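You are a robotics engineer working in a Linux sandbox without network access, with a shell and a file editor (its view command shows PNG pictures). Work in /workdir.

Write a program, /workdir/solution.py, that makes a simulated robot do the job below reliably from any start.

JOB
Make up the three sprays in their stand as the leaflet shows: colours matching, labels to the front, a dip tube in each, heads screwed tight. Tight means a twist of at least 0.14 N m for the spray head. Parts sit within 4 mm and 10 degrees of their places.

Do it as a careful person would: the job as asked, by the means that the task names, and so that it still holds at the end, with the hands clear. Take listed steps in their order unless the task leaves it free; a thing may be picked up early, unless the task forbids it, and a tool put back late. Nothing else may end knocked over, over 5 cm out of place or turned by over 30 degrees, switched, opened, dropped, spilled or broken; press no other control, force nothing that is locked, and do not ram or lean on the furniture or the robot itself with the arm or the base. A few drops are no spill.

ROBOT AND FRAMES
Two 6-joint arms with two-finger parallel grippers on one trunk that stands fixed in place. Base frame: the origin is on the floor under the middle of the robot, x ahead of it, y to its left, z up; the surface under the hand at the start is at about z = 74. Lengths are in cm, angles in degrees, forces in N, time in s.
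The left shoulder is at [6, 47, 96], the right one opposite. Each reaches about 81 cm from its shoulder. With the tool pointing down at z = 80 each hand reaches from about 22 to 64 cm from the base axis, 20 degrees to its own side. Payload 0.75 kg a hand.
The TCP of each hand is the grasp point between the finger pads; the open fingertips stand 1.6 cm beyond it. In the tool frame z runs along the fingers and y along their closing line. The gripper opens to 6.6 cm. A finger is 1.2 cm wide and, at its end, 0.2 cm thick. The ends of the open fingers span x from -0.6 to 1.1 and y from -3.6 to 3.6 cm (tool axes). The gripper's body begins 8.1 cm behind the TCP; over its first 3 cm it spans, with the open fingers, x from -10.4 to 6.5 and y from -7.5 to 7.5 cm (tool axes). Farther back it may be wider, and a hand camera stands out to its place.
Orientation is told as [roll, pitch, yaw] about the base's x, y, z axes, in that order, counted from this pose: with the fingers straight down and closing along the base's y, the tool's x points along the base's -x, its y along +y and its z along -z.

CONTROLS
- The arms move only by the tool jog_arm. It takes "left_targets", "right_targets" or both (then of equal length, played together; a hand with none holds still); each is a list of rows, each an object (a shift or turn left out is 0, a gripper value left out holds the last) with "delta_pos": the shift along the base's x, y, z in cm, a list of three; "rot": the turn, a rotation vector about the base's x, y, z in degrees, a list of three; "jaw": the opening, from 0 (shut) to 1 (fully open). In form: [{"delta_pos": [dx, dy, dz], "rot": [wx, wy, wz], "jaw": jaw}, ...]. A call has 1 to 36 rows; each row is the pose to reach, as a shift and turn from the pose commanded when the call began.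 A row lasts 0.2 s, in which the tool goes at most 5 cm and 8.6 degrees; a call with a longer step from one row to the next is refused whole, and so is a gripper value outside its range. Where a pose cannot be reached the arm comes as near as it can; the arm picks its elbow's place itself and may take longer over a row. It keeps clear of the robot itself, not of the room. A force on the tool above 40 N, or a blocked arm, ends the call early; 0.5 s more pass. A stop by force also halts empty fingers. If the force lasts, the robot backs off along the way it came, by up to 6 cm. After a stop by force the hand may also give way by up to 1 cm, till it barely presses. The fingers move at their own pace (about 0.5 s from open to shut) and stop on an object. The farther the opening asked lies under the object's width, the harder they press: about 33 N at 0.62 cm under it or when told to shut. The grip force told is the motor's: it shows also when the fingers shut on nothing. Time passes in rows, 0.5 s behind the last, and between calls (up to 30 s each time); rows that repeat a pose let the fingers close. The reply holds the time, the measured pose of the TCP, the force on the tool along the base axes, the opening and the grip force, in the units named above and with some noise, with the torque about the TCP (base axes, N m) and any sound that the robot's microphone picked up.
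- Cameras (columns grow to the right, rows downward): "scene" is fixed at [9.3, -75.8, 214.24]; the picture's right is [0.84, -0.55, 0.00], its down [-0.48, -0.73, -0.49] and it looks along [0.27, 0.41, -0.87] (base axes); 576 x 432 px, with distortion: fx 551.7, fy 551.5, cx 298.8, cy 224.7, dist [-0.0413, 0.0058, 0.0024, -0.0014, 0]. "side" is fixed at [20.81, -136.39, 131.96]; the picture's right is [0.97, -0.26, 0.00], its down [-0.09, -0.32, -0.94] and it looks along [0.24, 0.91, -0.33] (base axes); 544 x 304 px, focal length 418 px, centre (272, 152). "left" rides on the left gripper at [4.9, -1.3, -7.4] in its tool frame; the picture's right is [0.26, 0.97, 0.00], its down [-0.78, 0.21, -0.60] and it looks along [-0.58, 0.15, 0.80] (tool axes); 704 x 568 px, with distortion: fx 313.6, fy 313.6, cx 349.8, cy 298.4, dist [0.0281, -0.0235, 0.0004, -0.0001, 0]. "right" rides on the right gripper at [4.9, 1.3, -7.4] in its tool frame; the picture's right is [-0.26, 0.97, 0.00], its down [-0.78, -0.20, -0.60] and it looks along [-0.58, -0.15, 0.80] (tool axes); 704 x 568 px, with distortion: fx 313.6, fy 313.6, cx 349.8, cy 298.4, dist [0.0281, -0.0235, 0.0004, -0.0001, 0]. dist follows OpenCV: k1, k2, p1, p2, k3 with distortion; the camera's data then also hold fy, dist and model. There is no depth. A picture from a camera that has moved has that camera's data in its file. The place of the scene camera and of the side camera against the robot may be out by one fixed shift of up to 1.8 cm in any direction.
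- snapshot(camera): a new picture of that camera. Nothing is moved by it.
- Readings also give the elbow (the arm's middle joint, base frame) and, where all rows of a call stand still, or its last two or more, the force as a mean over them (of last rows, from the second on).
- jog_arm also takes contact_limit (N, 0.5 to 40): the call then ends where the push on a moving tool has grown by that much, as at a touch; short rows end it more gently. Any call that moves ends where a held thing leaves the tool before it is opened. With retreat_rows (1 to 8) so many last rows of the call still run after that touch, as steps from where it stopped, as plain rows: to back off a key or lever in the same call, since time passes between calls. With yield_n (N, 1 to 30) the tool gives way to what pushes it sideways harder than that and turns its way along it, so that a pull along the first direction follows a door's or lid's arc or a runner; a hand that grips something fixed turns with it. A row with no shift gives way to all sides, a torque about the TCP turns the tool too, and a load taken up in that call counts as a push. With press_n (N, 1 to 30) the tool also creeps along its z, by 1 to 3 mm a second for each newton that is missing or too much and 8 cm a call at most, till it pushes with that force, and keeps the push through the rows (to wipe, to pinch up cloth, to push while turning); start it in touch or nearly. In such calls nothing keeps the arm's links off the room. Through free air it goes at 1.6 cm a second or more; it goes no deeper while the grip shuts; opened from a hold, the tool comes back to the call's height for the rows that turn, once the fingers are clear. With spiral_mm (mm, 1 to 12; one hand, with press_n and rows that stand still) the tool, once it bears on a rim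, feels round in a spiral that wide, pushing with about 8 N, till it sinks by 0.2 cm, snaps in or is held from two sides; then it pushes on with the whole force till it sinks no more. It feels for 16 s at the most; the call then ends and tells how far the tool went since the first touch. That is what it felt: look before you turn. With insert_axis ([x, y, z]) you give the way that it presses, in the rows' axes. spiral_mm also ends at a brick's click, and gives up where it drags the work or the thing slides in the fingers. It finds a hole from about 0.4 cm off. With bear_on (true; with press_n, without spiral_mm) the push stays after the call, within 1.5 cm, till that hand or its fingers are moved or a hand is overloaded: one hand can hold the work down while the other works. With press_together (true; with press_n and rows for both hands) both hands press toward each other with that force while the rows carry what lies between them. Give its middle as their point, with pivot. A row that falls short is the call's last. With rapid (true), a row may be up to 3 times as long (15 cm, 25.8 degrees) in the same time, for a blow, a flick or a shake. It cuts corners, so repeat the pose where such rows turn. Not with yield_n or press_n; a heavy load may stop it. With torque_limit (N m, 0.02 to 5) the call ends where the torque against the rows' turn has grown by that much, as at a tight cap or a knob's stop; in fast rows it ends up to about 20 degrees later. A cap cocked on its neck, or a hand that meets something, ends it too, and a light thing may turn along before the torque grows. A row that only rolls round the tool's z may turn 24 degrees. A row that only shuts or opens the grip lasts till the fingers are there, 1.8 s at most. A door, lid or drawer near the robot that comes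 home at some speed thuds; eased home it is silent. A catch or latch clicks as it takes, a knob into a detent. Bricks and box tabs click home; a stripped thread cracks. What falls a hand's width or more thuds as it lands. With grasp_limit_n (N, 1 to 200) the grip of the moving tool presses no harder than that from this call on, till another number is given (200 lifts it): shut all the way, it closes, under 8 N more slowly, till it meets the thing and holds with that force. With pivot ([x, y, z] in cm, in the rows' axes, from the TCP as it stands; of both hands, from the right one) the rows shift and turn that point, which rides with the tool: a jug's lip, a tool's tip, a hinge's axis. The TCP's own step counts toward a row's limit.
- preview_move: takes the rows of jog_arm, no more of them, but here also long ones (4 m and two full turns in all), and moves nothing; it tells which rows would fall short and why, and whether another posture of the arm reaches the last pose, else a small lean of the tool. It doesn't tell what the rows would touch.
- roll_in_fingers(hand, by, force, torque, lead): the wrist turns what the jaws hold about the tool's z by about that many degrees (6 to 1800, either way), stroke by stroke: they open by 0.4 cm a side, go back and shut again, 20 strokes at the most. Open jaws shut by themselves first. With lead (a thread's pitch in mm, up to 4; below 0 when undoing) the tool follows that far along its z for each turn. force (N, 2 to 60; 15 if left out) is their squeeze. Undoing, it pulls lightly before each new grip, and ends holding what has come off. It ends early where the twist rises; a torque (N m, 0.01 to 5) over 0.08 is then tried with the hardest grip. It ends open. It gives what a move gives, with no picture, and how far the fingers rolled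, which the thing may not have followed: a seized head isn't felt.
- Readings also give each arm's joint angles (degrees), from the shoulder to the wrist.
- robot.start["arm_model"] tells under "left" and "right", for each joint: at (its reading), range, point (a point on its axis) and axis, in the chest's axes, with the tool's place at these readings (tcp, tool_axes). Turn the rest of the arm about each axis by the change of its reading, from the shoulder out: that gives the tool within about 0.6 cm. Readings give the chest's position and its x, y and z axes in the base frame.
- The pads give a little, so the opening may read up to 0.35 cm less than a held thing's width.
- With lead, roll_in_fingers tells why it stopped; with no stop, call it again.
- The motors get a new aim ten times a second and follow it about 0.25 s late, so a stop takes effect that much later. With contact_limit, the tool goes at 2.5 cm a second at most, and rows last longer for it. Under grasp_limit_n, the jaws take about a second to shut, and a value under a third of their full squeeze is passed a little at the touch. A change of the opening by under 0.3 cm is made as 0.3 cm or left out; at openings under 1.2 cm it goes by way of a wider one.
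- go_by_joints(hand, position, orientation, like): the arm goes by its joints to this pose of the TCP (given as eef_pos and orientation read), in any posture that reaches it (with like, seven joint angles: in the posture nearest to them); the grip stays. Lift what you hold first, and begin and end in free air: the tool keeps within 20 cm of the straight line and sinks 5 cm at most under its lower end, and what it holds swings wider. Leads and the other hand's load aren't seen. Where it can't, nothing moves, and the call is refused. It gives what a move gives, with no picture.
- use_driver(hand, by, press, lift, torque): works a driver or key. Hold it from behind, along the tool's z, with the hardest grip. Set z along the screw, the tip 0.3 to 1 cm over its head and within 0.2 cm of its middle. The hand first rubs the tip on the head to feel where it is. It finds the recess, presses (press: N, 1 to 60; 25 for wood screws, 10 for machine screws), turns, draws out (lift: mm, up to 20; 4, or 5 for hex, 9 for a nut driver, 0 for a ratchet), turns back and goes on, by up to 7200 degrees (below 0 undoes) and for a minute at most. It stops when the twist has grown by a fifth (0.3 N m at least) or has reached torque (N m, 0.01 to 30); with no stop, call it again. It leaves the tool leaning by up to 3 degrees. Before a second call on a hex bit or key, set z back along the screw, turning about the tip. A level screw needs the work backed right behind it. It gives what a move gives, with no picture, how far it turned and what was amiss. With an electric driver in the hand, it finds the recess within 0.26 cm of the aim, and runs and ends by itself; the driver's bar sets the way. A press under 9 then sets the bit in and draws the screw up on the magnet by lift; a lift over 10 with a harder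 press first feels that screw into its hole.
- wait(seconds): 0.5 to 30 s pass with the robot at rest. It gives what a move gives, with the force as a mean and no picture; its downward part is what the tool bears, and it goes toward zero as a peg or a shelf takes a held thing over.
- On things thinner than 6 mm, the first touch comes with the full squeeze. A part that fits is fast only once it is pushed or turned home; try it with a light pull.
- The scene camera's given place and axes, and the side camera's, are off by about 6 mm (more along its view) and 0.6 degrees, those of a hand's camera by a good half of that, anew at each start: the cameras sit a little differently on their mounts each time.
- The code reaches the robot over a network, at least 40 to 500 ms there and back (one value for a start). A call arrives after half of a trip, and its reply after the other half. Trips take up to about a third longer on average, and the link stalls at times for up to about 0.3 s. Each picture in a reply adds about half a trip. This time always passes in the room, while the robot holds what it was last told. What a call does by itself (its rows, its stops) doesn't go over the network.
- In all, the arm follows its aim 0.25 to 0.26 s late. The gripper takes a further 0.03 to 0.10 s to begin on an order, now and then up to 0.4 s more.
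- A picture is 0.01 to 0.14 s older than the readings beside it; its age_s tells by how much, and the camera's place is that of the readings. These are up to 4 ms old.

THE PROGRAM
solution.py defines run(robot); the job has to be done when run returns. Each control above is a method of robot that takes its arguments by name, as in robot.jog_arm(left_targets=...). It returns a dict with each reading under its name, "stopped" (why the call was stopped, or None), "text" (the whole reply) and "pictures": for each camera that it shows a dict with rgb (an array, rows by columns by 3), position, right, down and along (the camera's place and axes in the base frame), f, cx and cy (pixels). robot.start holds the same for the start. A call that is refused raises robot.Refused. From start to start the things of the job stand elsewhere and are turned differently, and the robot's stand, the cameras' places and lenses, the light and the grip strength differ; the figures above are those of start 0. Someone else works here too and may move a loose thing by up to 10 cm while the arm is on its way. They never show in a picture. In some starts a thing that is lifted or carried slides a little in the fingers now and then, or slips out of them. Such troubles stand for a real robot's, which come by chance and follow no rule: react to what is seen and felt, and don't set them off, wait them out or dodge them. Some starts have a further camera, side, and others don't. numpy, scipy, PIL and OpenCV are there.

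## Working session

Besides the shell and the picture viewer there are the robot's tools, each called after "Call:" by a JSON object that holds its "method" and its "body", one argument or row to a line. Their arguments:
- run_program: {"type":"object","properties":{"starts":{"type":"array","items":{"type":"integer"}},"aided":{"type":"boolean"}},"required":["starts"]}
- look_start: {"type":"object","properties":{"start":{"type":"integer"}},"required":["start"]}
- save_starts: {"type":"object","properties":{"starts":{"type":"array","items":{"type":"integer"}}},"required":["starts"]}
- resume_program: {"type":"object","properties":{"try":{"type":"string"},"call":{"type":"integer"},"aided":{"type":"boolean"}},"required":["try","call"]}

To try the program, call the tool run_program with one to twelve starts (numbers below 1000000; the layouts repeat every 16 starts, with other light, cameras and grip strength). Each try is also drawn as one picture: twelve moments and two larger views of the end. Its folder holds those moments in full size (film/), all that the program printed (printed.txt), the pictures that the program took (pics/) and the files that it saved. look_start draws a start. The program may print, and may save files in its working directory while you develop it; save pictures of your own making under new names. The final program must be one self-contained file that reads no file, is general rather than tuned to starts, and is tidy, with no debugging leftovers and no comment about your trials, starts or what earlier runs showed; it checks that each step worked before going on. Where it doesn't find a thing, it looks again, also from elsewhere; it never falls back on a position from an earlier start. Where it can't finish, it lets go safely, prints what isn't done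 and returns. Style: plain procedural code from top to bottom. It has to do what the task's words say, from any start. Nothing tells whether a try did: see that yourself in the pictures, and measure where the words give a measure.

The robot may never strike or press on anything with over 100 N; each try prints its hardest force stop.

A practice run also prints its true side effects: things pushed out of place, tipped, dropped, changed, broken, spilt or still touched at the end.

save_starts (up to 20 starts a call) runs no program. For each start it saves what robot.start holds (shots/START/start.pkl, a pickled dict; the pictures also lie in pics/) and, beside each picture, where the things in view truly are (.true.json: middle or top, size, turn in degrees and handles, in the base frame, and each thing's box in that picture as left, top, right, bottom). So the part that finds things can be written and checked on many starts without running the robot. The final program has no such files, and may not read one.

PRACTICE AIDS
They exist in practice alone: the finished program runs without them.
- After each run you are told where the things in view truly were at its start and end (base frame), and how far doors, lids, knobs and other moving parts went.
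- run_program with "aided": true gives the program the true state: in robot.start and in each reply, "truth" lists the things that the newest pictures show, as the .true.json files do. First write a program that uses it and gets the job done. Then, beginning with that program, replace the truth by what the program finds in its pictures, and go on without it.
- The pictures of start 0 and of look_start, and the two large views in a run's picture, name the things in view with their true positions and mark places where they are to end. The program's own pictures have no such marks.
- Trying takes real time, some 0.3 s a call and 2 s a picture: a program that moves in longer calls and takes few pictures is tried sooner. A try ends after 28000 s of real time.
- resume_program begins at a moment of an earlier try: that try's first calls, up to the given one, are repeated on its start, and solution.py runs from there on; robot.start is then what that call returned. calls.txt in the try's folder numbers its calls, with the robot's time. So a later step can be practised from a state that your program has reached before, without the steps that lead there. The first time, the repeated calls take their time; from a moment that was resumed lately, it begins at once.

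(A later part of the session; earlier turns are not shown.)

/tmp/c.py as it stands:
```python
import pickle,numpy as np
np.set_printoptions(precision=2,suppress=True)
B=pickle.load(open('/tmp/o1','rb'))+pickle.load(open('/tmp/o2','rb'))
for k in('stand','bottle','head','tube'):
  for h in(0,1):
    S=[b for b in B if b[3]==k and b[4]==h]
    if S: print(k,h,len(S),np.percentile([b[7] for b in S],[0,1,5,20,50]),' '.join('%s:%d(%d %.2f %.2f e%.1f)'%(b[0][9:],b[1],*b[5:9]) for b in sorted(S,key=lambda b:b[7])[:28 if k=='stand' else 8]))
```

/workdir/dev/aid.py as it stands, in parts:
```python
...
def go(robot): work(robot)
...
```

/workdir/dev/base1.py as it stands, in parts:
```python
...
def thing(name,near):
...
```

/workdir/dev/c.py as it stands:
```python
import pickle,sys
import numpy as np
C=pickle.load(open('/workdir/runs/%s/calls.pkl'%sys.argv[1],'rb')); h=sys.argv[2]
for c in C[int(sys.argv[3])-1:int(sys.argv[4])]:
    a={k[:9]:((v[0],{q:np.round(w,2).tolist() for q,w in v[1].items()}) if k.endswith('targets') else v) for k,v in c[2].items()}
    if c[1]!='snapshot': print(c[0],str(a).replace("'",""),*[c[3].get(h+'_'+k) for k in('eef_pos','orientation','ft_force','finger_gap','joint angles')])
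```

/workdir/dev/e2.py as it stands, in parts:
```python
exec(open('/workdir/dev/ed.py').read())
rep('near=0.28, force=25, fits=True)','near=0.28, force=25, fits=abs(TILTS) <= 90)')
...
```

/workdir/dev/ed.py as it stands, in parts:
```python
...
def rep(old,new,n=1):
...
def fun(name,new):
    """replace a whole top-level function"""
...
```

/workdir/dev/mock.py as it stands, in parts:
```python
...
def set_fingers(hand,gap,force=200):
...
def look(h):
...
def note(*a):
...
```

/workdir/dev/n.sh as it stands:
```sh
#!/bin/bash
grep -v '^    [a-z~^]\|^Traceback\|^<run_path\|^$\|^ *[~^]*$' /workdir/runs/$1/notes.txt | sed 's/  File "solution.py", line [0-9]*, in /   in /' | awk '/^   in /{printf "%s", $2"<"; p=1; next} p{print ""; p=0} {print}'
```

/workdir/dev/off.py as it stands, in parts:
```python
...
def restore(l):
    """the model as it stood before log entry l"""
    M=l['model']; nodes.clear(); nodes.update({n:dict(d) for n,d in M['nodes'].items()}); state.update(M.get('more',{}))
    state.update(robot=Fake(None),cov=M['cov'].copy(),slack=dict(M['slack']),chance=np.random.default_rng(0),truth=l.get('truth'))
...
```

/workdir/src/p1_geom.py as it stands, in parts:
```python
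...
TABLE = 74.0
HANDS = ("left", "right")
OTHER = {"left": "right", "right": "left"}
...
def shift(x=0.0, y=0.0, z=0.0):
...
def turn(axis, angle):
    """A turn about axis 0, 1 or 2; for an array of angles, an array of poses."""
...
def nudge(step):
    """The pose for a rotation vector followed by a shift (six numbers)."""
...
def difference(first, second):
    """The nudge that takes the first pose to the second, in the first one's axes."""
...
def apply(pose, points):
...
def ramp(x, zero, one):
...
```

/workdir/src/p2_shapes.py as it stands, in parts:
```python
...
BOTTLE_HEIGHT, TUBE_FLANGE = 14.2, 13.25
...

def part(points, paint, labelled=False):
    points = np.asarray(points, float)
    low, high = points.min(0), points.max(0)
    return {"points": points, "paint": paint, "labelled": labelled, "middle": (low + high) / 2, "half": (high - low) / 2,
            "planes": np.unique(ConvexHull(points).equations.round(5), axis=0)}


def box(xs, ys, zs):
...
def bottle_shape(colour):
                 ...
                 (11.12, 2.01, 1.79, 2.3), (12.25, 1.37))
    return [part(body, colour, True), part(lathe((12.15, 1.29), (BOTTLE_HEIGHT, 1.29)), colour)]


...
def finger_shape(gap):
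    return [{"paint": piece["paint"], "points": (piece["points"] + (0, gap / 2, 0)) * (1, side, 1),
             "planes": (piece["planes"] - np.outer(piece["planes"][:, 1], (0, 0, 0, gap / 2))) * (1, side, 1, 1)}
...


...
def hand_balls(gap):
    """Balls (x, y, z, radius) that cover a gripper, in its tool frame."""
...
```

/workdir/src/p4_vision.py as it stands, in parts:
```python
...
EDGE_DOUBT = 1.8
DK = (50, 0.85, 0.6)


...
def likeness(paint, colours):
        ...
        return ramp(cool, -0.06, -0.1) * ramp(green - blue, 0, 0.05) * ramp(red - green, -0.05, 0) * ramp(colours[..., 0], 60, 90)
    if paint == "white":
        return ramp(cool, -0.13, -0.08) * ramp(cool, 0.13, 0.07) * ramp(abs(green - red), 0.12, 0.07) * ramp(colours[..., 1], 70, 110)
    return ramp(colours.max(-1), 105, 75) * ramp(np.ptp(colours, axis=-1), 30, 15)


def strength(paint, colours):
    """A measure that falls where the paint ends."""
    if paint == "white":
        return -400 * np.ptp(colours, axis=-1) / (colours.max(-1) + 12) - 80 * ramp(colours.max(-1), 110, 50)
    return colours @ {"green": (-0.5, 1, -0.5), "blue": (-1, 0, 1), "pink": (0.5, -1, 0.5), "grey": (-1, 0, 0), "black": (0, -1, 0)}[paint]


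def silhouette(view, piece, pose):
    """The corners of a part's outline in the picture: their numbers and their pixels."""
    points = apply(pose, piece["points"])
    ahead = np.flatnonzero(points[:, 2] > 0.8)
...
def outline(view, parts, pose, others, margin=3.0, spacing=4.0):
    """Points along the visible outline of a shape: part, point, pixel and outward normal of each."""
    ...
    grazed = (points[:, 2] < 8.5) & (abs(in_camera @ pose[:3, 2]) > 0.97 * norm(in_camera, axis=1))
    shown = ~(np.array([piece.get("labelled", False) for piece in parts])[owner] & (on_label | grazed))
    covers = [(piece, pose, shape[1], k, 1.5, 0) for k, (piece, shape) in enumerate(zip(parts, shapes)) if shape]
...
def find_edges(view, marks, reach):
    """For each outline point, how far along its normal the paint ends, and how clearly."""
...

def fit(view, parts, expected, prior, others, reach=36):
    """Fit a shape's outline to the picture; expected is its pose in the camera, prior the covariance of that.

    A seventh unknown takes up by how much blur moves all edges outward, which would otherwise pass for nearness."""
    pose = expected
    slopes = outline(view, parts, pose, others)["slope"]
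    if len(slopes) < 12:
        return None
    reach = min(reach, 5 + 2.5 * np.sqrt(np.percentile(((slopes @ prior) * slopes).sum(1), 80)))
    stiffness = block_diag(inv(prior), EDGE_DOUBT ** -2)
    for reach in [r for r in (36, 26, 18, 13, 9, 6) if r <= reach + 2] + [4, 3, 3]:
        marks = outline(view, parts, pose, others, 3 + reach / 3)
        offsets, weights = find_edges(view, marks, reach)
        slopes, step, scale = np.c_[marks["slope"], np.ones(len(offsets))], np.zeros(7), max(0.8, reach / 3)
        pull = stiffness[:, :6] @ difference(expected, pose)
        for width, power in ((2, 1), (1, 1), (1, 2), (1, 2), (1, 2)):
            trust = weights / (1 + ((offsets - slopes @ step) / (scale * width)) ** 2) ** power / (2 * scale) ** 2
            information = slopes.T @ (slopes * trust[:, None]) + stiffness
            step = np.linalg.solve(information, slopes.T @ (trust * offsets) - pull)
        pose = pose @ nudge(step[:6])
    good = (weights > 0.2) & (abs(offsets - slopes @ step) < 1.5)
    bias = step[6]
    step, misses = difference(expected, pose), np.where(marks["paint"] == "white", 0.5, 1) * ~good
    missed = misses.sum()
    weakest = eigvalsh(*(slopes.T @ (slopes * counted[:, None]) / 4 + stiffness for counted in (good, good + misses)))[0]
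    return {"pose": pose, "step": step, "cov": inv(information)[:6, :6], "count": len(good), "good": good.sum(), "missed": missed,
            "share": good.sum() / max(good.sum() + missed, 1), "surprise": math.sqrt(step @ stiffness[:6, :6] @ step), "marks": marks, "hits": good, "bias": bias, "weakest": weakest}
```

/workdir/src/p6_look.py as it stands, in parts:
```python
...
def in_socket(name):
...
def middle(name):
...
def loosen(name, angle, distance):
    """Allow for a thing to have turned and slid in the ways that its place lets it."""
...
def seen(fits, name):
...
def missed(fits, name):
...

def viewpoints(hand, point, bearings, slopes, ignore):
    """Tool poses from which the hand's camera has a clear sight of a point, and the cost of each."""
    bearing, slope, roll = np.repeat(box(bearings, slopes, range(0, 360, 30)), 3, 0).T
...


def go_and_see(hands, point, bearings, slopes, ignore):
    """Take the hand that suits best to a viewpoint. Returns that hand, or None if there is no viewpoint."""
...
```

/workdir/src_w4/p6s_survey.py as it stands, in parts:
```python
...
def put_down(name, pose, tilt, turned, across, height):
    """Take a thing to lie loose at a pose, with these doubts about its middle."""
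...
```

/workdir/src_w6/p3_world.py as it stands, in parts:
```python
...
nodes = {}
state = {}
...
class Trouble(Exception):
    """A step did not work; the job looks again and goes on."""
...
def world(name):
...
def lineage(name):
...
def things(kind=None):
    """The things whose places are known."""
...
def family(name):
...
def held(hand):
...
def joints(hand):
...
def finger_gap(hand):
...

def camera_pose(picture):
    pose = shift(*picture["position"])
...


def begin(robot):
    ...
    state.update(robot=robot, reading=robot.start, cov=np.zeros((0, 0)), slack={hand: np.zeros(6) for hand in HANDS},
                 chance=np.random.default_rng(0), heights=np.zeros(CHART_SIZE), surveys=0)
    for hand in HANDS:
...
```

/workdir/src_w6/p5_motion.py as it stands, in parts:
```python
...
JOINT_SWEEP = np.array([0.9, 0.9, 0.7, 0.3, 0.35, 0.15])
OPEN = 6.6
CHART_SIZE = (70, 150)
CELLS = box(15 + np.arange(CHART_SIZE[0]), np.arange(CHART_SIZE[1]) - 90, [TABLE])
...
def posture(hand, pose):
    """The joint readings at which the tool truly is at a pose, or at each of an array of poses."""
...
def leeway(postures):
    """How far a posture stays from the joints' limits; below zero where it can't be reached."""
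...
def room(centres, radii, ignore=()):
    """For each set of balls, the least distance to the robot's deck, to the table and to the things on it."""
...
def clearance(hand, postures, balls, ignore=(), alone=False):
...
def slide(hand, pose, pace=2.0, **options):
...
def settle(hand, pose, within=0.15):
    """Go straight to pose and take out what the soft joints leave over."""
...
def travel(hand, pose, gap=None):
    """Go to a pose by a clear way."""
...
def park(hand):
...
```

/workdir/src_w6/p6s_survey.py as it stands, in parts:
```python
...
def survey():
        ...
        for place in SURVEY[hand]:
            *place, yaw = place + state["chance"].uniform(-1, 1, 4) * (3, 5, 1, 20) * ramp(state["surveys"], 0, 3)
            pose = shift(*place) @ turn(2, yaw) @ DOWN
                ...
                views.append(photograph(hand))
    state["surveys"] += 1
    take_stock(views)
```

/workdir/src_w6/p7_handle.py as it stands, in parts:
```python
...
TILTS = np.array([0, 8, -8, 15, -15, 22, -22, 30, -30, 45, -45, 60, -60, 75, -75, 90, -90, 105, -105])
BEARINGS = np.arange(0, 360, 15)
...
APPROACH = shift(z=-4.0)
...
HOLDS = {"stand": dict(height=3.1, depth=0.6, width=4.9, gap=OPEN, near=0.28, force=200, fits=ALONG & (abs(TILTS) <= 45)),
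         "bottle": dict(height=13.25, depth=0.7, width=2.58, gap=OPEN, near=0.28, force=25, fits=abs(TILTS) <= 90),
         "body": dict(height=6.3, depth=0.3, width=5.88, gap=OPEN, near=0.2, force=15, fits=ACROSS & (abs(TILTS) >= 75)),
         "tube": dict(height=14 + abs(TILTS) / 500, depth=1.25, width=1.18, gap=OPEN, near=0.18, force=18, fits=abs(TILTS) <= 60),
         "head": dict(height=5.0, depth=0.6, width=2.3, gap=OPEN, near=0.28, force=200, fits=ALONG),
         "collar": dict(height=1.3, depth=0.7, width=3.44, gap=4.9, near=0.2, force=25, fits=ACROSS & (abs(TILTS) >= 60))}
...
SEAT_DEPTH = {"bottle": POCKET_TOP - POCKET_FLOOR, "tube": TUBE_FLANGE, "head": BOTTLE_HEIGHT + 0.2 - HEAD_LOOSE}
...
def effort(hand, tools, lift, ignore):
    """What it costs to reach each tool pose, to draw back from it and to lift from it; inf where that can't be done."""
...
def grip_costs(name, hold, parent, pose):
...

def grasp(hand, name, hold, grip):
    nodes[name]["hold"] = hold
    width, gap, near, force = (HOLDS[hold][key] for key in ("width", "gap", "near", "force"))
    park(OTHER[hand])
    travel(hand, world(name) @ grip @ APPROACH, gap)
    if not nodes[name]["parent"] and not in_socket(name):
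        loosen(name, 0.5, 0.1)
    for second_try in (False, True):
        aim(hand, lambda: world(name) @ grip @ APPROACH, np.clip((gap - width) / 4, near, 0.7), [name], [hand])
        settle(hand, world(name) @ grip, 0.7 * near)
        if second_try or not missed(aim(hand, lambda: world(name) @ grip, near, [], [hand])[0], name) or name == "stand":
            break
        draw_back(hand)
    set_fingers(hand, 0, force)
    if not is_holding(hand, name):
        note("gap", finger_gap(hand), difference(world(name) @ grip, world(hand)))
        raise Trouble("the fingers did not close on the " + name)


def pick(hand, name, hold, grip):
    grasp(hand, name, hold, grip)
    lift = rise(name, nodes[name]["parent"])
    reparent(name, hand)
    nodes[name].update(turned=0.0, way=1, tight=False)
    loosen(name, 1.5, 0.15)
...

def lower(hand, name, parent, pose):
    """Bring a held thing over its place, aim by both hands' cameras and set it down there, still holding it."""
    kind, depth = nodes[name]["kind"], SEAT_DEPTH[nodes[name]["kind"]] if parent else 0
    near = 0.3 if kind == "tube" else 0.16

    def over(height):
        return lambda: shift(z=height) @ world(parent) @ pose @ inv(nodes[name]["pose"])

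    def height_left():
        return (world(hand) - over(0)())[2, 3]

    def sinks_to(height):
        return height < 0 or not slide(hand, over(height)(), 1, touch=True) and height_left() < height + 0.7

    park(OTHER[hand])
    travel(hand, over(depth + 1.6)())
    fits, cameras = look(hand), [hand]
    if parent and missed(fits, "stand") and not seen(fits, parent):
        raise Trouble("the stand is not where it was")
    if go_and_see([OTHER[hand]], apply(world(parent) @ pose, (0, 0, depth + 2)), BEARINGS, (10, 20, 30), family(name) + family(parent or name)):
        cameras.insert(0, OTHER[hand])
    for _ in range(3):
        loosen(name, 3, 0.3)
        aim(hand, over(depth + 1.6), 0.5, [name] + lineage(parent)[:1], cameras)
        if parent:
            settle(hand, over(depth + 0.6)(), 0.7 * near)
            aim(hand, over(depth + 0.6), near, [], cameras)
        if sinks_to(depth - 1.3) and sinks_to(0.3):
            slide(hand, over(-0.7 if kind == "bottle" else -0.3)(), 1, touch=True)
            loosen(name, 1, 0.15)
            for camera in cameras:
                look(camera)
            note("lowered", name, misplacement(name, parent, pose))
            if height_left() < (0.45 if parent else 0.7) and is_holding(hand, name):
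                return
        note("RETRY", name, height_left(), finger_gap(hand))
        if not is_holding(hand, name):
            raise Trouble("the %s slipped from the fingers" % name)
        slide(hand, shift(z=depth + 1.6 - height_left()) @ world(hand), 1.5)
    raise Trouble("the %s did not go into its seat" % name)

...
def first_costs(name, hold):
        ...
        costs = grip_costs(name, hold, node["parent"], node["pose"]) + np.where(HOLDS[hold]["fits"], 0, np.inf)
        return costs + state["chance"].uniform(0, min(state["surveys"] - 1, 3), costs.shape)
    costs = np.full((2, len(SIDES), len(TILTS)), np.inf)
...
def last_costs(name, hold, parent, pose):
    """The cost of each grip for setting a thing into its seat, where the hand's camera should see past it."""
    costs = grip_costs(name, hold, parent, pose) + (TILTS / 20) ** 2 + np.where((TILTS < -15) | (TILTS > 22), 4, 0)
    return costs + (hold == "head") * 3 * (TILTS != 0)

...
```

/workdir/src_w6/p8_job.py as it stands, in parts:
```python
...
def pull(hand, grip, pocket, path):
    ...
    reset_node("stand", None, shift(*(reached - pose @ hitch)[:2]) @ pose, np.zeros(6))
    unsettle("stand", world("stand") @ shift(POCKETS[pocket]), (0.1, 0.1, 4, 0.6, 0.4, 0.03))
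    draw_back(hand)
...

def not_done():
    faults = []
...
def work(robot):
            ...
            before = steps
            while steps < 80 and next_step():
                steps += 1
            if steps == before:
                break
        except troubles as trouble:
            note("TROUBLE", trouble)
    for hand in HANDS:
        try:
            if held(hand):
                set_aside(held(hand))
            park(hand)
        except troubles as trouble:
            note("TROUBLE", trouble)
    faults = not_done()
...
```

```bash
cd /workdir && dev/n.sh 017_start56 | grep -B6 -A14 'left the tool' | cut -c1-200; echo; dev/n.sh 021_start70 | grep -B6 -A12 'left the tool' | cut -c1-200; echo;  dev/n.sh 021_start67 | grep -B6 -A4 'left the tool' | cut -c1-200; python3 dev/c.py 021_start67 left 180 188 | cut -c1-250
```

```text
   #88 c321 l aim<grasp<pick: dt2(99 0.86 0.8) dt3(132 0.69 0.6)
   #89 c324 l aim<grasp<pick: dt2(96 0.90 1.1) dt3(123 0.74 0.3)
   #90 c328 l pick: dt2(101 0.89 1.6) dt3(80 0.97 0.8)
   #91 c331 l lower<place: s(152 0.74 0.5) bb(39 0.97 0.3) bh(16 0.97 0.1) gh(26 0.94 0.2) ph(20 0.67 0.1) dt2(99 0.96 0.6)
   #92 c333 l aim<lower<place: s(152 0.72 0.3) bb(40 0.95 0.2) bh(16 0.97 0.0) gh(26 0.98 0.1) ph(20 0.67 0.1) dt2(99 0.96 0.1)
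   #93 c337 l aim<lower<place: s(154 0.71 0.8) bb(36 1.00 0.5) bh(15 0.97 0.3) gh(27 0.94 0.2) ph(18 0.71 0.2) dt2(99 0.96 0.1)
c340 t551 STOP stopped in row 1 (left hand): the held thing left the tool; the commanded pose is now the measured one
   #94 c342 l lower<place: s(159 0.72 1.0) bb(52 0.90 0.4) dt2(32 0.88 0.9)
c342 t553 lowered dip tube 2 [-0.33 -0.07 -0.14 -0.17 -0.08  0.39]
        true [32.8, -0.9, 83.4] y70.0 t0 z[76.2, 90.6] | est-true [-0.55  0.13  0.34] y-116.5 t0.1
c342 t553 TROUBLE the dip tube 2 did not go into its seat
work<next_step<carry<place<lower<
c370 t598 carry dip tube 2 right tube to green bottle [0. 0.] cost 0.6 tilt -8
   #103 c373 r aim<grasp<pick: s(250 0.98 0.9) bb(50 0.86 0.3) gb(74 0.93 0.5) dt2(44 0.95 0.5) dt3(39 0.58 0.1)
   #104 c376 r aim<grasp<pick: s(259 0.99 0.8) bb(71 0.76 0.3) gb(58 0.91 0.3) dt2(54 0.96 0.5) dt3(48 0.40 0.1)
   #105 c380 r pick: s(266 0.95 0.5) bb(21 0.76 0.2) gb(41 0.98 0.1) pb(19 1.00 0.3) dt2(84 0.98 0.6)
   #106 c383 r lower<place: s(247 0.95 0.7) bb(38 0.97 0.3) gb(23 1.00 0.3) pb(21 0.90 0.2) dt1(33 1.00 0.6) dt2(85 0.99 0.2)
   #107 c386 r aim<lower<place: s(252 0.94 0.4) bb(38 0.97 0.2) gb(23 1.00 0.2) pb(21 0.90 0.1) dt1(33 1.00 0.2) dt2(84 0.99 0.2)
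   #108 c388 l aim<lower<place: s(107 0.86 1.0) bb(78 0.69 0.8) gb(39 1.00 0.5) pb(28 1.00 0.3) bh(35 0.78 0.2) gh(9 0.80 0.1) ph(15 0.97 0.2) dt1(17 0.45 0.3) dt2(60 0.21 0.4)
   #109 c391 r aim<lower<place: s(249 0.95 0.9) bb(44 0.93 1.0) gb(25 0.96 0.5) pb(19 0.89 0.6) dt1(35 1.00 0.6) dt2(84 0.99 0.1)
   #110 c393 l aim<lower<place: s(107 0.89 0.4) bb(78 0.69 0.3) gb(39 1.00 0.3) pb(28 1.00 0.2) bh(35 0.78 0.1) gh(9 0.71 0.1) ph(15 0.97 0.1) dt1(17 0.45 0.3) dt2(67 0.19 0.8)

   #95 c334 r place: s(144 0.90 0.4) pb(21 1.00 0.6) bh(55 0.96 0.1) gh(71 0.99 0.3) ph(63 0.99 0.2) dt3(41 1.00 0.2)
c334 t568 placed dip tube 3 [ 0.03 -0.05  0.1  -0.04 -0.05 -0.01]
        true [29.9, -21.9, 83.4] y87.0 t0 z[76.2, 90.6] | est-true [-0.19 -0.07 -0.07] y175.0 t0.1
c334 t568 carry dip tube 2 left tube to blue bottle [0. 0.] cost 7.2 tilt 8
   #96 c338 l aim<grasp<pick: dt1(41 0.97 0.7) dt2(42 1.00 0.7)
   #97 c341 l aim<grasp<pick: dt2(62 1.00 0.1)
c342 t581 STOP stopped in row 3 (left hand): the held thing left the tool; the commanded pose is now the measured one
   #98 c345 l pick: dt1(50 0.99 0.3) dt2(49 0.91 1.5)
   #99 c348 l lower<place: s(168 0.88 0.1) bb(13 0.54 0.4) gb(29 1.00 0.4) pb(37 0.78 0.6) dt2(50 0.81 0.5) dt3(34 0.99 0.5)
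   #100 c351 r aim<lower<place: s(100 0.83 0.4) bb(51 0.98 0.8) gb(45 1.00 1.0) dt1(34 0.83 0.3) dt2(62 0.59 0.1)
   #101 c353 l aim<lower<place: s(140 0.90 0.3) bb(13 0.62 0.3) gb(25 1.00 0.2) pb(31 0.77 0.4) dt2(51 0.80 0.4) dt3(33 1.00 0.3)
   #102 c356 r aim<lower<place: s(98 0.84 0.5) bb(47 0.98 0.3) gb(46 0.98 0.6) dt1(34 0.83 0.2) dt2(66 0.74 0.4)
   #103 c358 l aim<lower<place: s(147 0.90 2.1) gb(33 1.00 0.5) pb(29 0.97 0.4) dt2(51 0.85 0.1) dt3(20 1.00 0.5)
   #104 c363 r lower<place: s(99 0.86 0.3) bb(41 0.90 0.5) gb(46 0.96 0.4) dt1(34 0.81 0.2)
   #105 c365 l lower<place: s(153 0.95 0.6) bb(31 0.94 0.3) gb(56 0.98 0.8)
c365 t622 lowered dip tube 2 [ 0.37 -0.28 -0.09 -0.06  0.08 -0.13]
        true [32.6, 0.5, 83.2] y-137.0 t0 z[76.0, 90.4] | est-true [-0.41 -0.04  0.02] y38.5 t0.4
   #106 c370 l place: s(161 0.93 0.7) gb(76 0.96 0.4) dt2(42 0.95 0.7)
c370 t628 placed dip tube 2 [ 0.13  0.05 -0.09  0.02 -0.09  0.  ]

c174 t296 placed green bottle [ 0.05  0.32 -0.05 -0.36 -0.02  0.41]
        true [30.1, 23.5, 75.9] y179.0 t90 z[73.8, 77.9] | est-true [ 0.22 -0.01  0.01] y0.7 t89.9
c174 t296 carry green bottle left bottle to None [ 44. -10.] cost 10.5 tilt 45
   #48 c178 l aim<grasp<pick: gb(72 0.93 0.4)
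   #49 c181 l aim<grasp<pick: gb(68 0.91 1.0)
   #50 c185 l pick: gb(31 0.97 0.8)
c186 t318 STOP stopped in row 9 (left hand): the held thing left the tool; the commanded pose is now the measured one
c186 t322 TROUBLE the left hand was stopped on its way
work<next_step<carry<place<lower<travel<
c213 t364 TROUBLE the green bottle is not to be seen
work<next_step<
180 {seconds: 0.5} [30.54, 16.62, 76.63] [-1.0, -45.6, 85.4] [5.8, -11.6, -6.7] 6.6 [62.7, 51.7, 0.0, 78.4, -23.1, 90.2, 156.1]
182 {left_targ: (3, {jaw: 0.0}), grasp_lim: 25} [30.62, 16.71, 76.67] [-1.3, -45.5, 85.5] [1.2, -2.0, 0.4] 2.31 [62.6, 51.5, 0.0, 78.7, -23.3, 90.0, 156.2]
183 {left_targ: (4, {delta_pos: [-0.14, 0.28, 4.59], rot: [0.49, 0.22, 0.01]})} [30.57, 16.64, 81.1] [-1.1, -45.6, 85.4] [5.3, -11.0, -6.2] 2.31 [62.6, 46.1, 0.0, 79.4, -23.3, 94.4, 154.2]
184 {seconds: 0.5} [30.57, 16.64, 81.1] [-1.1, -45.6, 85.4] [5.2, -11.5, -7.1] 2.31 [62.6, 46.1, 0.0, 79.4, -23.3, 94.4, 154.2]
186 {left_targ: (16, {delta_pos: [12.16, -26.12, 7.2], rot: [-89.52, 4.21, -2.9]})} [37.86, 1.59, 92.86] [1.5, 10.1, 82.9] [2.8, -2.1, 1.3] 0.0 [52.0, 38.9, 0.0, 57.1, 8.4, 78.1, 133.4]
187 {seconds: 0.5} [37.86, 1.59, 92.86] [1.5, 10.1, 82.9] [0.7, -1.0, -0.2] 0.0 [52.0, 38.9, 0.0, 57.1, 8.4, 78.1, 133.4]
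188 {left_targ: (3, {jaw: 1.0}), grasp_lim: 200} [37.86, 1.59, 92.86] [1.5, 10.1, 82.9] [1.1, -1.4, 0.9] 6.6 [52.0, 38.9, 0.0, 57.1, 8.4, 78.1, 133.4]
```

```bash
cd /workdir && cat > /tmp/e.py <<'E'
exec(open('/workdir/dev/ed.py').read())
# white edges
rep('''        if paint == "white":
            shades = colours[chosen].max(-1) + 1
            level -= DK[0] * ramp(shades / np.where(level > -40, shades, 1).max(1, keepdims=True), *DK[1:])
            like = np.interp(level''','''        if paint == "white":
            like = np.interp(level''')
rep("DK = (50, 0.85, 0.6)\n","")
fun('strength','''
def strength(paint, colours):
    """For rows of colours across an edge, a measure that falls where the paint ends."""
    if paint == "white":
        shades = colours.max(-1) + 12
        tints = 400 * np.ptp(colours, axis=-1) / shades
        whitest = np.where(tints < 40, shades, 12).max(1, keepdims=True)
        return -tints - 80 * ramp(shades, 122, 62) - 50 * ramp(shades / whitest, 0.88, 0.66)
    return colours @ {"green": (-0.5, 1, -0.5), "blue": (-1, 0, 1), "pink": (0.5, -1, 0.5), "grey": (-1, 0, 0), "black": (0, -1, 0)}[paint]
''')
# faint parts
rep('''def part(points, paint, labelled=False):
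''','''def part(points, paint, labelled=False, faint=False):
''')
rep('''"paint": paint, "labelled": labelled, "middle": (low + high) / 2, "half": (high - low) / 2,
            "planes"''','''"paint": paint, "labelled": labelled, "faint": faint or paint == "white",
            "middle": (low + high) / 2, "half": (high - low) / 2, "planes"''')
rep('(BOTTLE_HEIGHT, 1.29)), colour)]','(BOTTLE_HEIGHT, 1.29)), colour, faint=True)]')
rep('part(body, colour, True)','part(body, colour, labelled=True)')
rep('''    return [{"paint": piece["paint"], "points": (piece''','''    return [{**piece, "points": (piece''')
rep('piece.get("labelled", False)','piece["labelled"]')
fun('fit','''
def fit(view, parts, expected, prior, others, reach=36):
    """Fit a shape's outline to the picture; expected is its pose in the camera, prior the covariance of that.

    A seventh unknown takes up how far blur moves all edges outward, which would otherwise pass for nearness.
    Of the outline, "share" was found; "weakest" is that share for the direction of movement in which it is least."""
    pose = expected
    slopes = outline(view, parts, pose, others)["slope"]
    if len(slopes) < 12:
        return None
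    reach = min(reach, 5 + 2.5 * np.sqrt(np.percentile(((slopes @ prior) * slopes).sum(1), 80)))
    stiffness = block_diag(inv(prior), EDGE_DOUBT ** -2)
    for reach in [r for r in (36, 26, 18, 13, 9, 6) if r <= reach + 2] + [4, 3, 3]:
        marks = outline(view, parts, pose, others, 3 + reach / 3)
        offsets, weights = find_edges(view, marks, reach)
        slopes, step, scale = np.c_[marks["slope"], np.ones(len(offsets))], np.zeros(7), max(0.8, reach / 3)
        pull = stiffness[:, :6] @ difference(expected, pose)
        for width, power in ((2, 1), (1, 1), (1, 2), (1, 2), (1, 2)):
            trust = weights / (1 + ((offsets - slopes @ step) / (scale * width)) ** 2) ** power / (2 * scale) ** 2
            information = slopes.T @ (slopes * trust[:, None]) + stiffness
            step = np.linalg.solve(information, slopes.T @ (trust * offsets) - pull)
        pose = pose @ nudge(step[:6])
    hits = (weights > 0.2) & (abs(offsets - slopes @ step) < 1.5)
    misses = ~hits * np.array([0.5 if piece["faint"] else 1 for piece in parts])[marks["part"]]
    found, whole = (slopes.T @ (slopes * counted[:, None]) / 4 + stiffness for counted in (hits, hits + misses))
    step = difference(expected, pose)
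    return {"step": step, "cov": inv(information)[:6, :6], "surprise": math.sqrt(step @ stiffness[:6, :6] @ step), "good": hits.sum(),
            "missed": misses.sum(), "share": hits.sum() / max((hits + misses).sum(), 1), "weakest": eigvalsh(found, whole)[0],
            "count": len(hits), "marks": marks, "hits": hits}  # DEV
''')
# holds
rep('width=5.88, gap=OPEN, near=0.2','width=5.7, gap=OPEN, near=0.2')
rep('height=14 + abs(TILTS) / 500','height=13.92 + abs(TILTS) / 400')
fun('grasp','''
def grasp(hand, name, hold, grip):
    """Close the fingers on a thing. They close over a tube's brittle flange before they come down to it."""
    nodes[name]["hold"] = hold
    width, gap, near, force = (HOLDS[hold][key] for key in ("width", "gap", "near", "force"))
    ready = shift(z=0.4 if hold == "tube" else 0) @ grip
    park(OTHER[hand])
    travel(hand, world(name) @ grip @ APPROACH, gap)
    if not nodes[name]["parent"] and not in_socket(name):
        loosen(name, 0.5, 0.1)
    for second_try in (False, True):
        aim(hand, lambda: world(name) @ grip @ APPROACH, np.clip((gap - width) / 4, near, 0.7), [name], [hand])
        settle(hand, world(name) @ ready, 0.7 * near)
        if second_try or not missed(aim(hand, lambda: world(name) @ ready, near, [], [hand])[0], name) or name == "stand":
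            break
        draw_back(hand)
    if hold == "tube":
        set_fingers(hand, width + 0.42, force)
        slide(hand, world(name) @ grip, touch=True)
    set_fingers(hand, 0, force)
    if not is_holding(hand, name):
        note("gap", finger_gap(hand), difference(world(name) @ grip, world(hand)))
        raise Trouble("the fingers did not close on the " + name)
''')
rep('''np.where((TILTS < -15) | (TILTS > 22), 4, 0)
''','''np.where((TILTS < low) | (TILTS > high), 4, 0)
''')
rep('''    costs = grip_costs(name, hold, parent, pose) + (TILTS / 20)''','''    low, high = (-22, 8) if hold == "tube" else (-15, 22)
    costs = grip_costs(name, hold, parent, pose) + (TILTS / 20)''')
rep("(0.1, 0.1, 4, 0.6, 0.4, 0.03)","(0.1, 0.1, 4, 1.2, 0.4, 0.03)")
E
python3 /tmp/e.py; cat dev/sv1.py dev/mock.py
```

```text
from off import *
L=loadrun('011'); st=dict(L[1]['read']); beginlog([l for l in L if l['cam'] in HANDS])
lens=np.array([[313.6,0,350],[0,313.6,298],[0,0,1]])
G=box(np.arange(24,61,3),np.arange(-66,46,3),[74,88]); G=G[(G[:,2]<80)|((G[:,1]>-30)&(G[:,0]>27))]
C=[]
for h in HANDS:
    v=dict(lens=lens,image=np.zeros((568,704,3))); cam=nodes[h+' camera']['pose']; m=np.zeros((568,704),np.uint8)
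    for p in finger_shape(6.6):
        s=silhouette(v,p,inv(cam))
        if s: cv2.fillConvexPoly(m,np.int32(s[1]),1)
    m=cv2.dilate(m,np.ones((25,25),np.uint8))
    for x,y,z,yaw,t in itertools.product((22,28,34,40),range(-55,46,10),(104,110),range(-90,91,30),(0,15,30)):
        M=shift(x,y,z)@turn(2,yaw)@turn(1,-t)@DOWN; q=posture(h,M)
        if leeway(q)<10 or (y<-5 if h=='left' else y>5): continue
        X=apply(inv(M@cam),G); px=project(v,np.c_[X[:,:2],np.maximum(X[:,2],1)]); ok=in_picture(v,px,25)&(X[:,2]>1)
        ok[ok]=m[np.int32(px[ok,1]),np.int32(px[ok,0])]==0
        d=norm(X,axis=1); steep=((M@cam)[2,3]-G[:,2])/d
        C.append((h,(x,y,z,yaw,t),ok*ramp(d,75,45)*ramp(steep,.35,.6),q))
W=np.array([c[2] for c in C]); print(len(C))
def val(s): return (1-np.exp(-s/1.2)).mean(-1)
for n in (3,4):
    rng=np.random.default_rng(0); best=None
    for rep in range(6):
        hs=['left']*n+['right']*n; idx={h:np.array([i for i,c in enumerate(C) if c[0]==h]) for h in HANDS}; sel=[rng.choice(idx[h]) for h in hs]
        for it in range(5):
            for k,h in enumerate(hs):
                rest=W[sel].sum(0)-W[sel[k]]; pen=np.array([sum(.01*(norm(np.array(C[i][1][:2])-C[j][1][:2])<9) for kk,j in enumerate(sel) if kk!=k) for i in idx[h]])
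                sel[k]=idx[h][(val(rest+W[idx[h]])-pen).argmax()]
        v=val(W[sel].sum(0))
        if best is None or v>best[0]: best=(v,list(sel))
    print(n,best[0],np.percentile(W[best[1]].sum(0),[1,5,20,50]))
    for i in best[1]: print('  ',C[i][:2],C[i][3])
    S=W[best[1]].sum(0)
    for z in (74,88):
        for x in range(60,23,-6): print(z,x,''.join('%d'%S[k] if len(k:=np.flatnonzero((G==(x,y,z)).all(1))) and (k:=k[0])>=0 else ' ' for y in range(45,-67,-3)))
exec(open('/workdir/dev/off.py').read())
def setq(h,q):
    r=dict(state['reading']); r[h+'_joint angles']=[q[0],q[1],0,*q[2:]]; take_reading(r)
def jog(hand,postures,pace=4.,gap=None,touch=False,first_rows=(),**o):
    P_=[joints(hand),*postures]; state['reading']=dict(state['reading']); state['reading']['time_s']+=.8+.2*sum(sweep(a,b) for a,b in zip(P_,P_[1:]))/pace/1.5
    if gap: state['reading'][hand+'_finger_gap']=gap
    if 'torque_limit' in o:
        n=held(hand); r0=wrist_room(hand,joints(hand))
        for q in postures:
            setq(hand,q)
            if nodes[n]['way']>0 and nodes[n]['turned']-wrist_room(hand,q)+r0>=735: return 'torque'
    setq(hand,postures[-1])
def set_fingers(hand,gap,force=200):
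    state['reading']=dict(state['reading']); state['reading']['time_s']+=2
    if gap==0:
        n=sys._getframe(1).f_locals['name']; gap=HOLDS[nodes[n]['hold']]['width']
    state['reading'][hand+'_finger_gap']=gap
def look(h):
    state['reading']=dict(state['reading']); state['reading']['time_s']+=1.2; state['looks']+=1
    for n in things():
        if 'front' in nodes[n] and sys._getframe(1).f_code.co_name=='read_front': nodes[n]['front']+=1
    return {n:dict(sound=True,missed=0) for n in things()}
def note(*a):
    if a[0] in('carry','pull','TROUBLE'): print('  t%.0f'%state['reading']['time_s'],*a)
if sys.argv[0].endswith('mock.py'):
  for k in map(int,sys.argv[1:]):
    restore(pickle.load(open('/workdir/dev/w_%d.pkl'%k,'rb'))); state['looks']=0; state['surveys']=1; t0=time.time()
    print('== layout',k,'stand',world('stand')[:2,3],'%.0f'%heading(world('stand')[:3,0]),'over %.1f'%overreach(*stand_place()))
    try:
        for i in range(60):
            if not next_step(): break
    except Trouble as e: print('  TROUBLE',e); print(traceback.format_exc(limit=-4))
    print('  done t%.0f looks %d cpu %.0f over %.1f'%(state['reading']['time_s'],state['looks'],time.time()-t0,overreach(*stand_place())))
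```

```bash
cd /workdir && cat > /tmp/e.py <<'E'
exec(open('/workdir/dev/ed.py').read())
fun('viewpoints','''
def viewpoints(hand, point, bearings, slopes, ignore, axis):
    """Tool poses from which the hand's camera has a clear sight of a point, at best along an axis, and the cost of each."""
    bearing, slope, roll = np.repeat(box(bearings, slopes, range(0, 360, 30)), 3, 0).T
    distance = np.resize((21, 28, 36), len(roll))
    cameras = shift(*point) @ turn(2, bearing) @ turn(1, 90 + slope) @ turn(2, roll)
    cameras[:, :3, 3] -= cameras[:, :3, 2] * distance[:, None]
    tools = cameras @ turn(0, -15) @ inv(nodes[hand + " camera"]["pose"])
    postures = posture(hand, tools)
    good = leeway(postures) > 4
    if held(hand) or not good.any():
        return tools, np.full(len(tools), np.inf)
    tools, postures, cameras = tools[good], postures[good], cameras[good]
    free = clearance(hand, postures, hand_balls(OPEN))
    sight = room(point + (cameras[:, None, :3, 3] - point) * np.linspace(0.15, 1, 12)[:, None], 0, [*ignore, TABLE])
    costs = 3 * ramp(free, 6, 2) + 6 * ramp(sight, 2.5, 0) + distance[good] / 5 + norm((postures - joints(hand)) * JOINT_SWEEP, axis=1) / 50
    # Rolled on its side, the camera has its own fingers before upright things.
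    costs += 2 * cameras[:, 2, 0] ** 2 - 4 * abs(cameras[:, :3, 2] @ axis) + variety(len(costs))
    return tools, np.where(free > 2, costs, np.inf)
''')
rep('def go_and_see(hands, point, bearings, slopes, ignore):','def go_and_see(hands, point, bearings, slopes, ignore, axis=(0, 0, 0)):')
rep('viewpoints(hand, point, bearings, slopes, ignore)\n','viewpoints(hand, point, bearings, slopes, ignore, axis)\n')
rep('''def camera_pose(picture):''','''def variety(shape):
    """Random costs that grow with the recent setbacks, so that what failed is tried another way."""
    return state["chance"].uniform(0, min(state["setbacks"], 3), shape)


def camera_pose(picture):''')
rep('surveys=0)','setbacks=0)')
rep('''costs + state["chance"].uniform(0, min(state["surveys"] - 1, 3), costs.shape)''','costs + variety(costs.shape)')
rep('''place + state["chance"].uniform(-1, 1, 4) * (3, 5, 1, 20) * ramp(state["surveys"], 0, 3)''','''place + (variety(4) - variety(4)) * (1.3, 2.2, 0.4, 9)''')
rep('''    state["surveys"] += 1\n''','')
rep("'surveys'","'setbacks'")
fun('lower','''
def lower(hand, name, parent, pose):
    """Bring a held thing over its place, aim by both hands' cameras and set it down there, still holding it."""
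    kind, depth = nodes[name]["kind"], SEAT_DEPTH[nodes[name]["kind"]] if parent else 0
    near, slopes = (0.3, (20, 32, 45)) if kind == "tube" else (0.16, (10, 20, 30))

    def over(height):
        tool = shift(z=height) @ world(parent) @ pose @ inv(nodes[name]["pose"])
        return shift(z=max(TABLE - apply(tool, (0, 0, FINGERTIP))[2], 0)) @ tool

    def height_left():
        return (world(hand) - over(0))[2, 3]

    def sinks_to(height):
        return height < 0 or not slide(hand, over(height), 1, touch=True) and height_left() < height + 0.7

    def is_in_line():
        loosen(name, 1, 0.15)
        fits = [look(camera) for camera in cameras]
        in_sight = any(seen(fit, name) for fit in fits) or not missed(fits[-1], name)
        note("lowered", name, misplacement(name, parent, pose), in_sight)
        return not parent or in_sight and norm(misplacement(name, parent, pose)[3:5]) < 1.1

    park(OTHER[hand])
    travel(hand, over(depth + 1.6))
    first_sight = look(hand)
    if parent and missed(first_sight, "stand") and not seen(first_sight, parent):
        raise Trouble("the stand is not where it was")
    for _ in range(3):
        mouth = apply(world(parent) @ pose, (0, 0, depth + 2))
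        helper = go_and_see([OTHER[hand]], mouth, BEARINGS, slopes, family(name) + family(parent or name), world(hand)[:3, 1])
        cameras = [helper, hand] if helper else [hand]
        loosen(name, 3, 0.3)
        aim(hand, lambda: over(depth + 1.6), 0.5, [name] + lineage(parent)[:1], cameras)
        if parent:
            settle(hand, over(depth + 0.6), 0.7 * near)
            aim(hand, lambda: over(depth + 0.6), near, [], cameras)
        if sinks_to(depth - 1.3) and (kind != "tube" or sinks_to(depth - 4) and is_in_line()) and sinks_to(0.3):
            slide(hand, over(-0.7 if kind == "bottle" else -0.3), 1, touch=True)
            if is_in_line() and height_left() < (0.45 if parent else 0.7) and is_holding(hand, name):
                return
        note("RETRY", name, height_left(), finger_gap(hand))
        if not is_holding(hand, name):
            raise Trouble("the %s slipped from the fingers" % name)
        slide(hand, shift(z=depth + 1.6 - height_left()) @ world(hand), 1.5)
        state["setbacks"] += 1
    raise Trouble("the %s did not go into its seat" % name)
''')
rep("OPEN = 6.6\n","OPEN, FINGERTIP = 6.6, 1.6\n")
rep('''def not_done():''','''def put_down(hand):
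    """Lower what a hand still holds onto a free part of the table, just as it hangs, and let go."""
    name = held(hand)
    balls = nodes[name]["balls"]
    foot = (*middle(name)[:2], (apply(world(name), balls[:, :3])[:, 2] - balls[:, 3]).min())
    tools = np.array([spot @ inv(shift(*foot)) @ world(hand) for _, spot in free_spots(name)]).reshape(-1, 4, 4)
    costs = effort(hand, tools, 3, [name]) + norm((tools - world(hand))[:, :3, 3], axis=1) / 10
    if not np.isfinite(costs).any():
        raise Trouble("there is no room to put the %s down" % name)
    travel(hand, shift(z=3) @ tools[costs.argmin()])
    slide(hand, tools[costs.argmin()], 1, touch=True)
    release(hand, name, None)


def not_done():''')
rep('''            while steps < 80 and next_step():
                steps += 1
''','''            while steps < 80 and next_step():
                steps += 1
                state["setbacks"] /= 2
''')
rep('''        except troubles as trouble:
            note("TROUBLE", trouble)
    for hand in HANDS:
        try:
            if held(hand):
                set_aside(held(hand))
''','''        except troubles as trouble:
            note("TROUBLE", trouble)
            state["setbacks"] += 1
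    for hand in HANDS:
        try:
            get_clear()
            if held(hand):
                put_down(hand)
''')
E
python3 /tmp/e.py; sed -i "s/state\['surveys'\]=1/state['setbacks']=0/" dev/mock.py; sed -i "s/state.update(M.get('more',{}))/state.update(setbacks=0); state.update(M.get('more',{}))/" dev/off.py; export OMP_NUM_THREADS=1; python3 dev/mock.py 0 1 2 3 4 5 6 7 > /tmp/o1 & python3 dev/mock.py 8 9 10 11 12 13 14 15 > /tmp/o2; wait; cat /tmp/o1 /tmp/o2 | grep '==\|done\|TROU\|tube' | sed 's/carry dip tube//; s/tube to//; s/bottle \[0. 0.\]//' | tr '\n' ' ' | sed 's/==/\n/g' | tr -s ' '; cat dev/sv2.py dev/trk.py; ls dev/*.pkl | head -3; grep -l "w_%d" dev/*.py
```

```text
 layout 0 stand [ 45.27 -13.24] -89 over 6.7 t236 3 left blue cost 7.1 tilt -15 t282 3 right pink cost 0.3 tilt -8 t330 2 left blue cost 6.9 tilt -15 t374 2 right green cost 0.3 tilt -8 t421 1 left blue cost 1.3 tilt -15 done t765 looks 174 cpu 27 over 0.0 
 layout 1 stand [51.2 -7.48] -96 over 15.2 t227 1 left blue cost 7.4 tilt -15 t273 1 right pink cost 0.4 tilt 8 t324 3 left blue cost 7.2 tilt -15 t370 3 right green cost 0.4 tilt 8 t419 2 left blue cost 1.1 tilt -15 done t811 looks 177 cpu 31 over 0.0 
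 layout 2 stand [ 41.96 -18.3 ] -87 over 8.7 t253 3 right pink cost 3.8 tilt -22 t301 2 left blue cost 6.4 tilt -15 t346 2 right green cost 0.0 tilt 0 t393 1 left blue cost 1.3 tilt -15 done t752 looks 167 cpu 35 over 0.0 
 layout 3 stand [50.47 -2.94] -87 over 17.0 t284 1 left blue cost 7.3 tilt -15 t329 1 right pink cost 0.3 tilt 8 t379 3 left blue cost 7.1 tilt -15 t424 3 right green cost 0.3 tilt 8 t473 2 left blue cost 1.1 tilt -15 TROUBLE no clear way for the left hand done t772 looks 178 cpu 52 over 0.0 
 layout 4 stand [54.12 9.29] 11 over 29.6 t277 3 left pink cost 9.8 tilt 8 t322 3 right blue cost 2.6 tilt -22 t370 1 left green cost 8.2 tilt -30 t417 2 left pink cost 0.3 tilt 8 done t899 looks 188 cpu 67 over 5.6 
 layout 5 stand [48.45 -3.87] -82 over 14.4 t323 2 left blue cost 7.3 tilt -15 t369 2 right pink cost 0.5 tilt 8 t418 3 left blue cost 7.1 tilt -15 t463 3 right green cost 0.5 tilt 8 t512 1 left blue cost 1.1 tilt -15 done t1044 looks 225 cpu 37 over 0.0 
 layout 6 stand [44.28 -7.94] -93 over 10.1 t251 3 left blue cost 6.7 tilt 8 t299 3 right pink cost 0.3 tilt 8 t350 2 left blue cost 6.5 tilt 8 t396 2 right green cost 0.3 tilt 8 t446 1 left blue cost 0.7 tilt 8 done t846 looks 182 cpu 46 over 0.0 
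 layout 7 stand [ 40.51 -12.54] -89 over 3.6 t242 3 left blue cost 6.7 tilt -15 t288 3 right pink cost 0.0 tilt 0 t336 2 left blue cost 6.5 tilt -15 t382 2 right green cost 0.0 tilt 0 t429 1 left blue cost 1.2 tilt -15 done t782 looks 176 cpu 32 over 0.0 
 layout 8 stand [50.95 -4.75] -83 over 15.4 TROUBLE no clear way for the left hand done t102 looks 9 cpu 10 over 0.0 
 layout 9 stand [ 42.94 -25.16] 151 over 16.0 t365 2 left pink cost 7.2 tilt -15 t411 2 right blue cost 0.3 tilt 8 t459 3 left pink cost 7.4 tilt -15 t503 3 right green cost 0.3 tilt 8 t551 1 left pink cost 8.2 tilt -30 done t868 looks 200 cpu 63 over 0.0 
 layout 10 stand [50.06 -0.87] -85 over 18.2 t345 3 left blue cost 7.6 tilt -15 t393 3 right pink cost 0.4 tilt 8 t443 2 left blue cost 7.3 tilt -15 t489 2 right green cost 0.3 tilt 8 t538 1 left blue cost 1.3 tilt -15 done t894 looks 197 cpu 25 over 0.1 
 layout 11 stand [46.56 -5.82] 38 over 15.4 t236 3 left pink cost 7.0 tilt -15 t284 3 right blue cost 0.4 tilt 8 t333 2 left pink cost 6.8 tilt -15 t379 2 right green cost 0.4 tilt 8 t427 1 left pink cost 1.1 tilt -15 done t783 looks 171 cpu 31 over 0.0 
 layout 12 stand [47.6 -7. ] -94 over 13.0 t234 1 left blue cost 6.7 tilt 8 t280 1 right pink cost 0.5 tilt 8 t329 3 left blue cost 6.5 tilt -8 t375 3 right green cost 0.5 tilt 8 t422 2 left blue cost 0.3 tilt -8 done t816 looks 177 cpu 31 over 0.0 
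 layout 13 stand [42.34 -6.53] -95 over 10.2 t213 3 left blue cost 6.6 tilt -8 t259 3 right pink cost 0.6 tilt 8 t309 2 left blue cost 6.4 tilt -8 t355 2 right green cost 0.6 tilt 8 t404 1 left blue cost 0.3 tilt -8 done t801 looks 174 cpu 43 over 0.1 
 layout 14 stand [46.16 -2.01] 14 over 16.4 t227 1 left blue cost 6.4 tilt 8 t272 1 right pink cost 0.3 tilt 8 t321 3 left blue cost 6.2 tilt 8 t368 3 right green cost 0.3 tilt -8 t414 2 left blue cost 0.3 tilt 8 done t756 looks 169 cpu 35 over 0.0 
 layout 15 stand [41.88 -7.75] -97 over 9.1 t221 3 left blue cost 6.2 tilt 8 t266 3 right pink cost 0.3 tilt 8 t316 2 left blue cost 6.1 tilt 8 t363 2 right green cost 0.3 tilt 8 t412 1 left blue cost 0.3 tilt 8 done t808 looks 174 cpu 35 over 0.0 import sys; sys.path.insert(0,'/workdir/dev')
from lm import *
L=pickle.load(open('/workdir/runs/015_start%s/log.pkl'%sys.argv[1],'rb'))
mont([l['pic']['rgb'][::-1,::-1] if l['cam']!='scene' else l['pic']['rgb'] for l in L if l['cam']],3,0.8,labels=[str(i) for i in range(9)])
exec(open('/workdir/dev/off.py').read())
def trace(run):
    C=pickle.load(open('/workdir/runs/%s/calls.pkl'%run,'rb')); Q=lambda r,h: np.array(r[h+'_joint angles'])[[0,1,3,4,5,6]]
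    cmd={}; out={h:[] for h in HANDS}; last=None
    for c in C:
        r=c[3]
        if c[1]=='snapshot': continue
        for h in HANDS:
            t=c[2].get(h+'_targets')
            if h not in cmd:
                if t: continue
                cmd[h]=forward(h,Q(r,h)-sag(Q(r,h)))
            if t and 'rot' in t[1]:
                M=nudge([*t[1]['rot'],0,0,0])@cmd[h]; M[:3,3]=cmd[h][:3,3]+t[1]['delta_pos']; cmd[h]=M
            if r['stopped']: cmd[h]=forward(h,Q(r,h))
            out[h].append((c[0],bool(t),bool(r['stopped']),*Q(r,h),*(Q(r,h)-inverse(h,cmd[h])-sag(Q(r,h)))))
    return {h:np.array(v) for h,v in out.items()}
if sys.argv[0].endswith('trk.py'):
  for s in sys.argv[1:]:
    T=trace(s)
    for h in HANDS:
        A=T[h]; A=A[A[:,1]>0]
        for part_ in np.array_split(A,3): print(s[-2:],h[0],np.nanpercentile(part_[:,9:],3,axis=0),np.nanpercentile(part_[:,9:],97,axis=0))
dev/X.pkl
dev/err.pkl
dev/w_0.pkl
dev/_t.py
dev/d6.py
dev/d7.py
dev/mock.py
```

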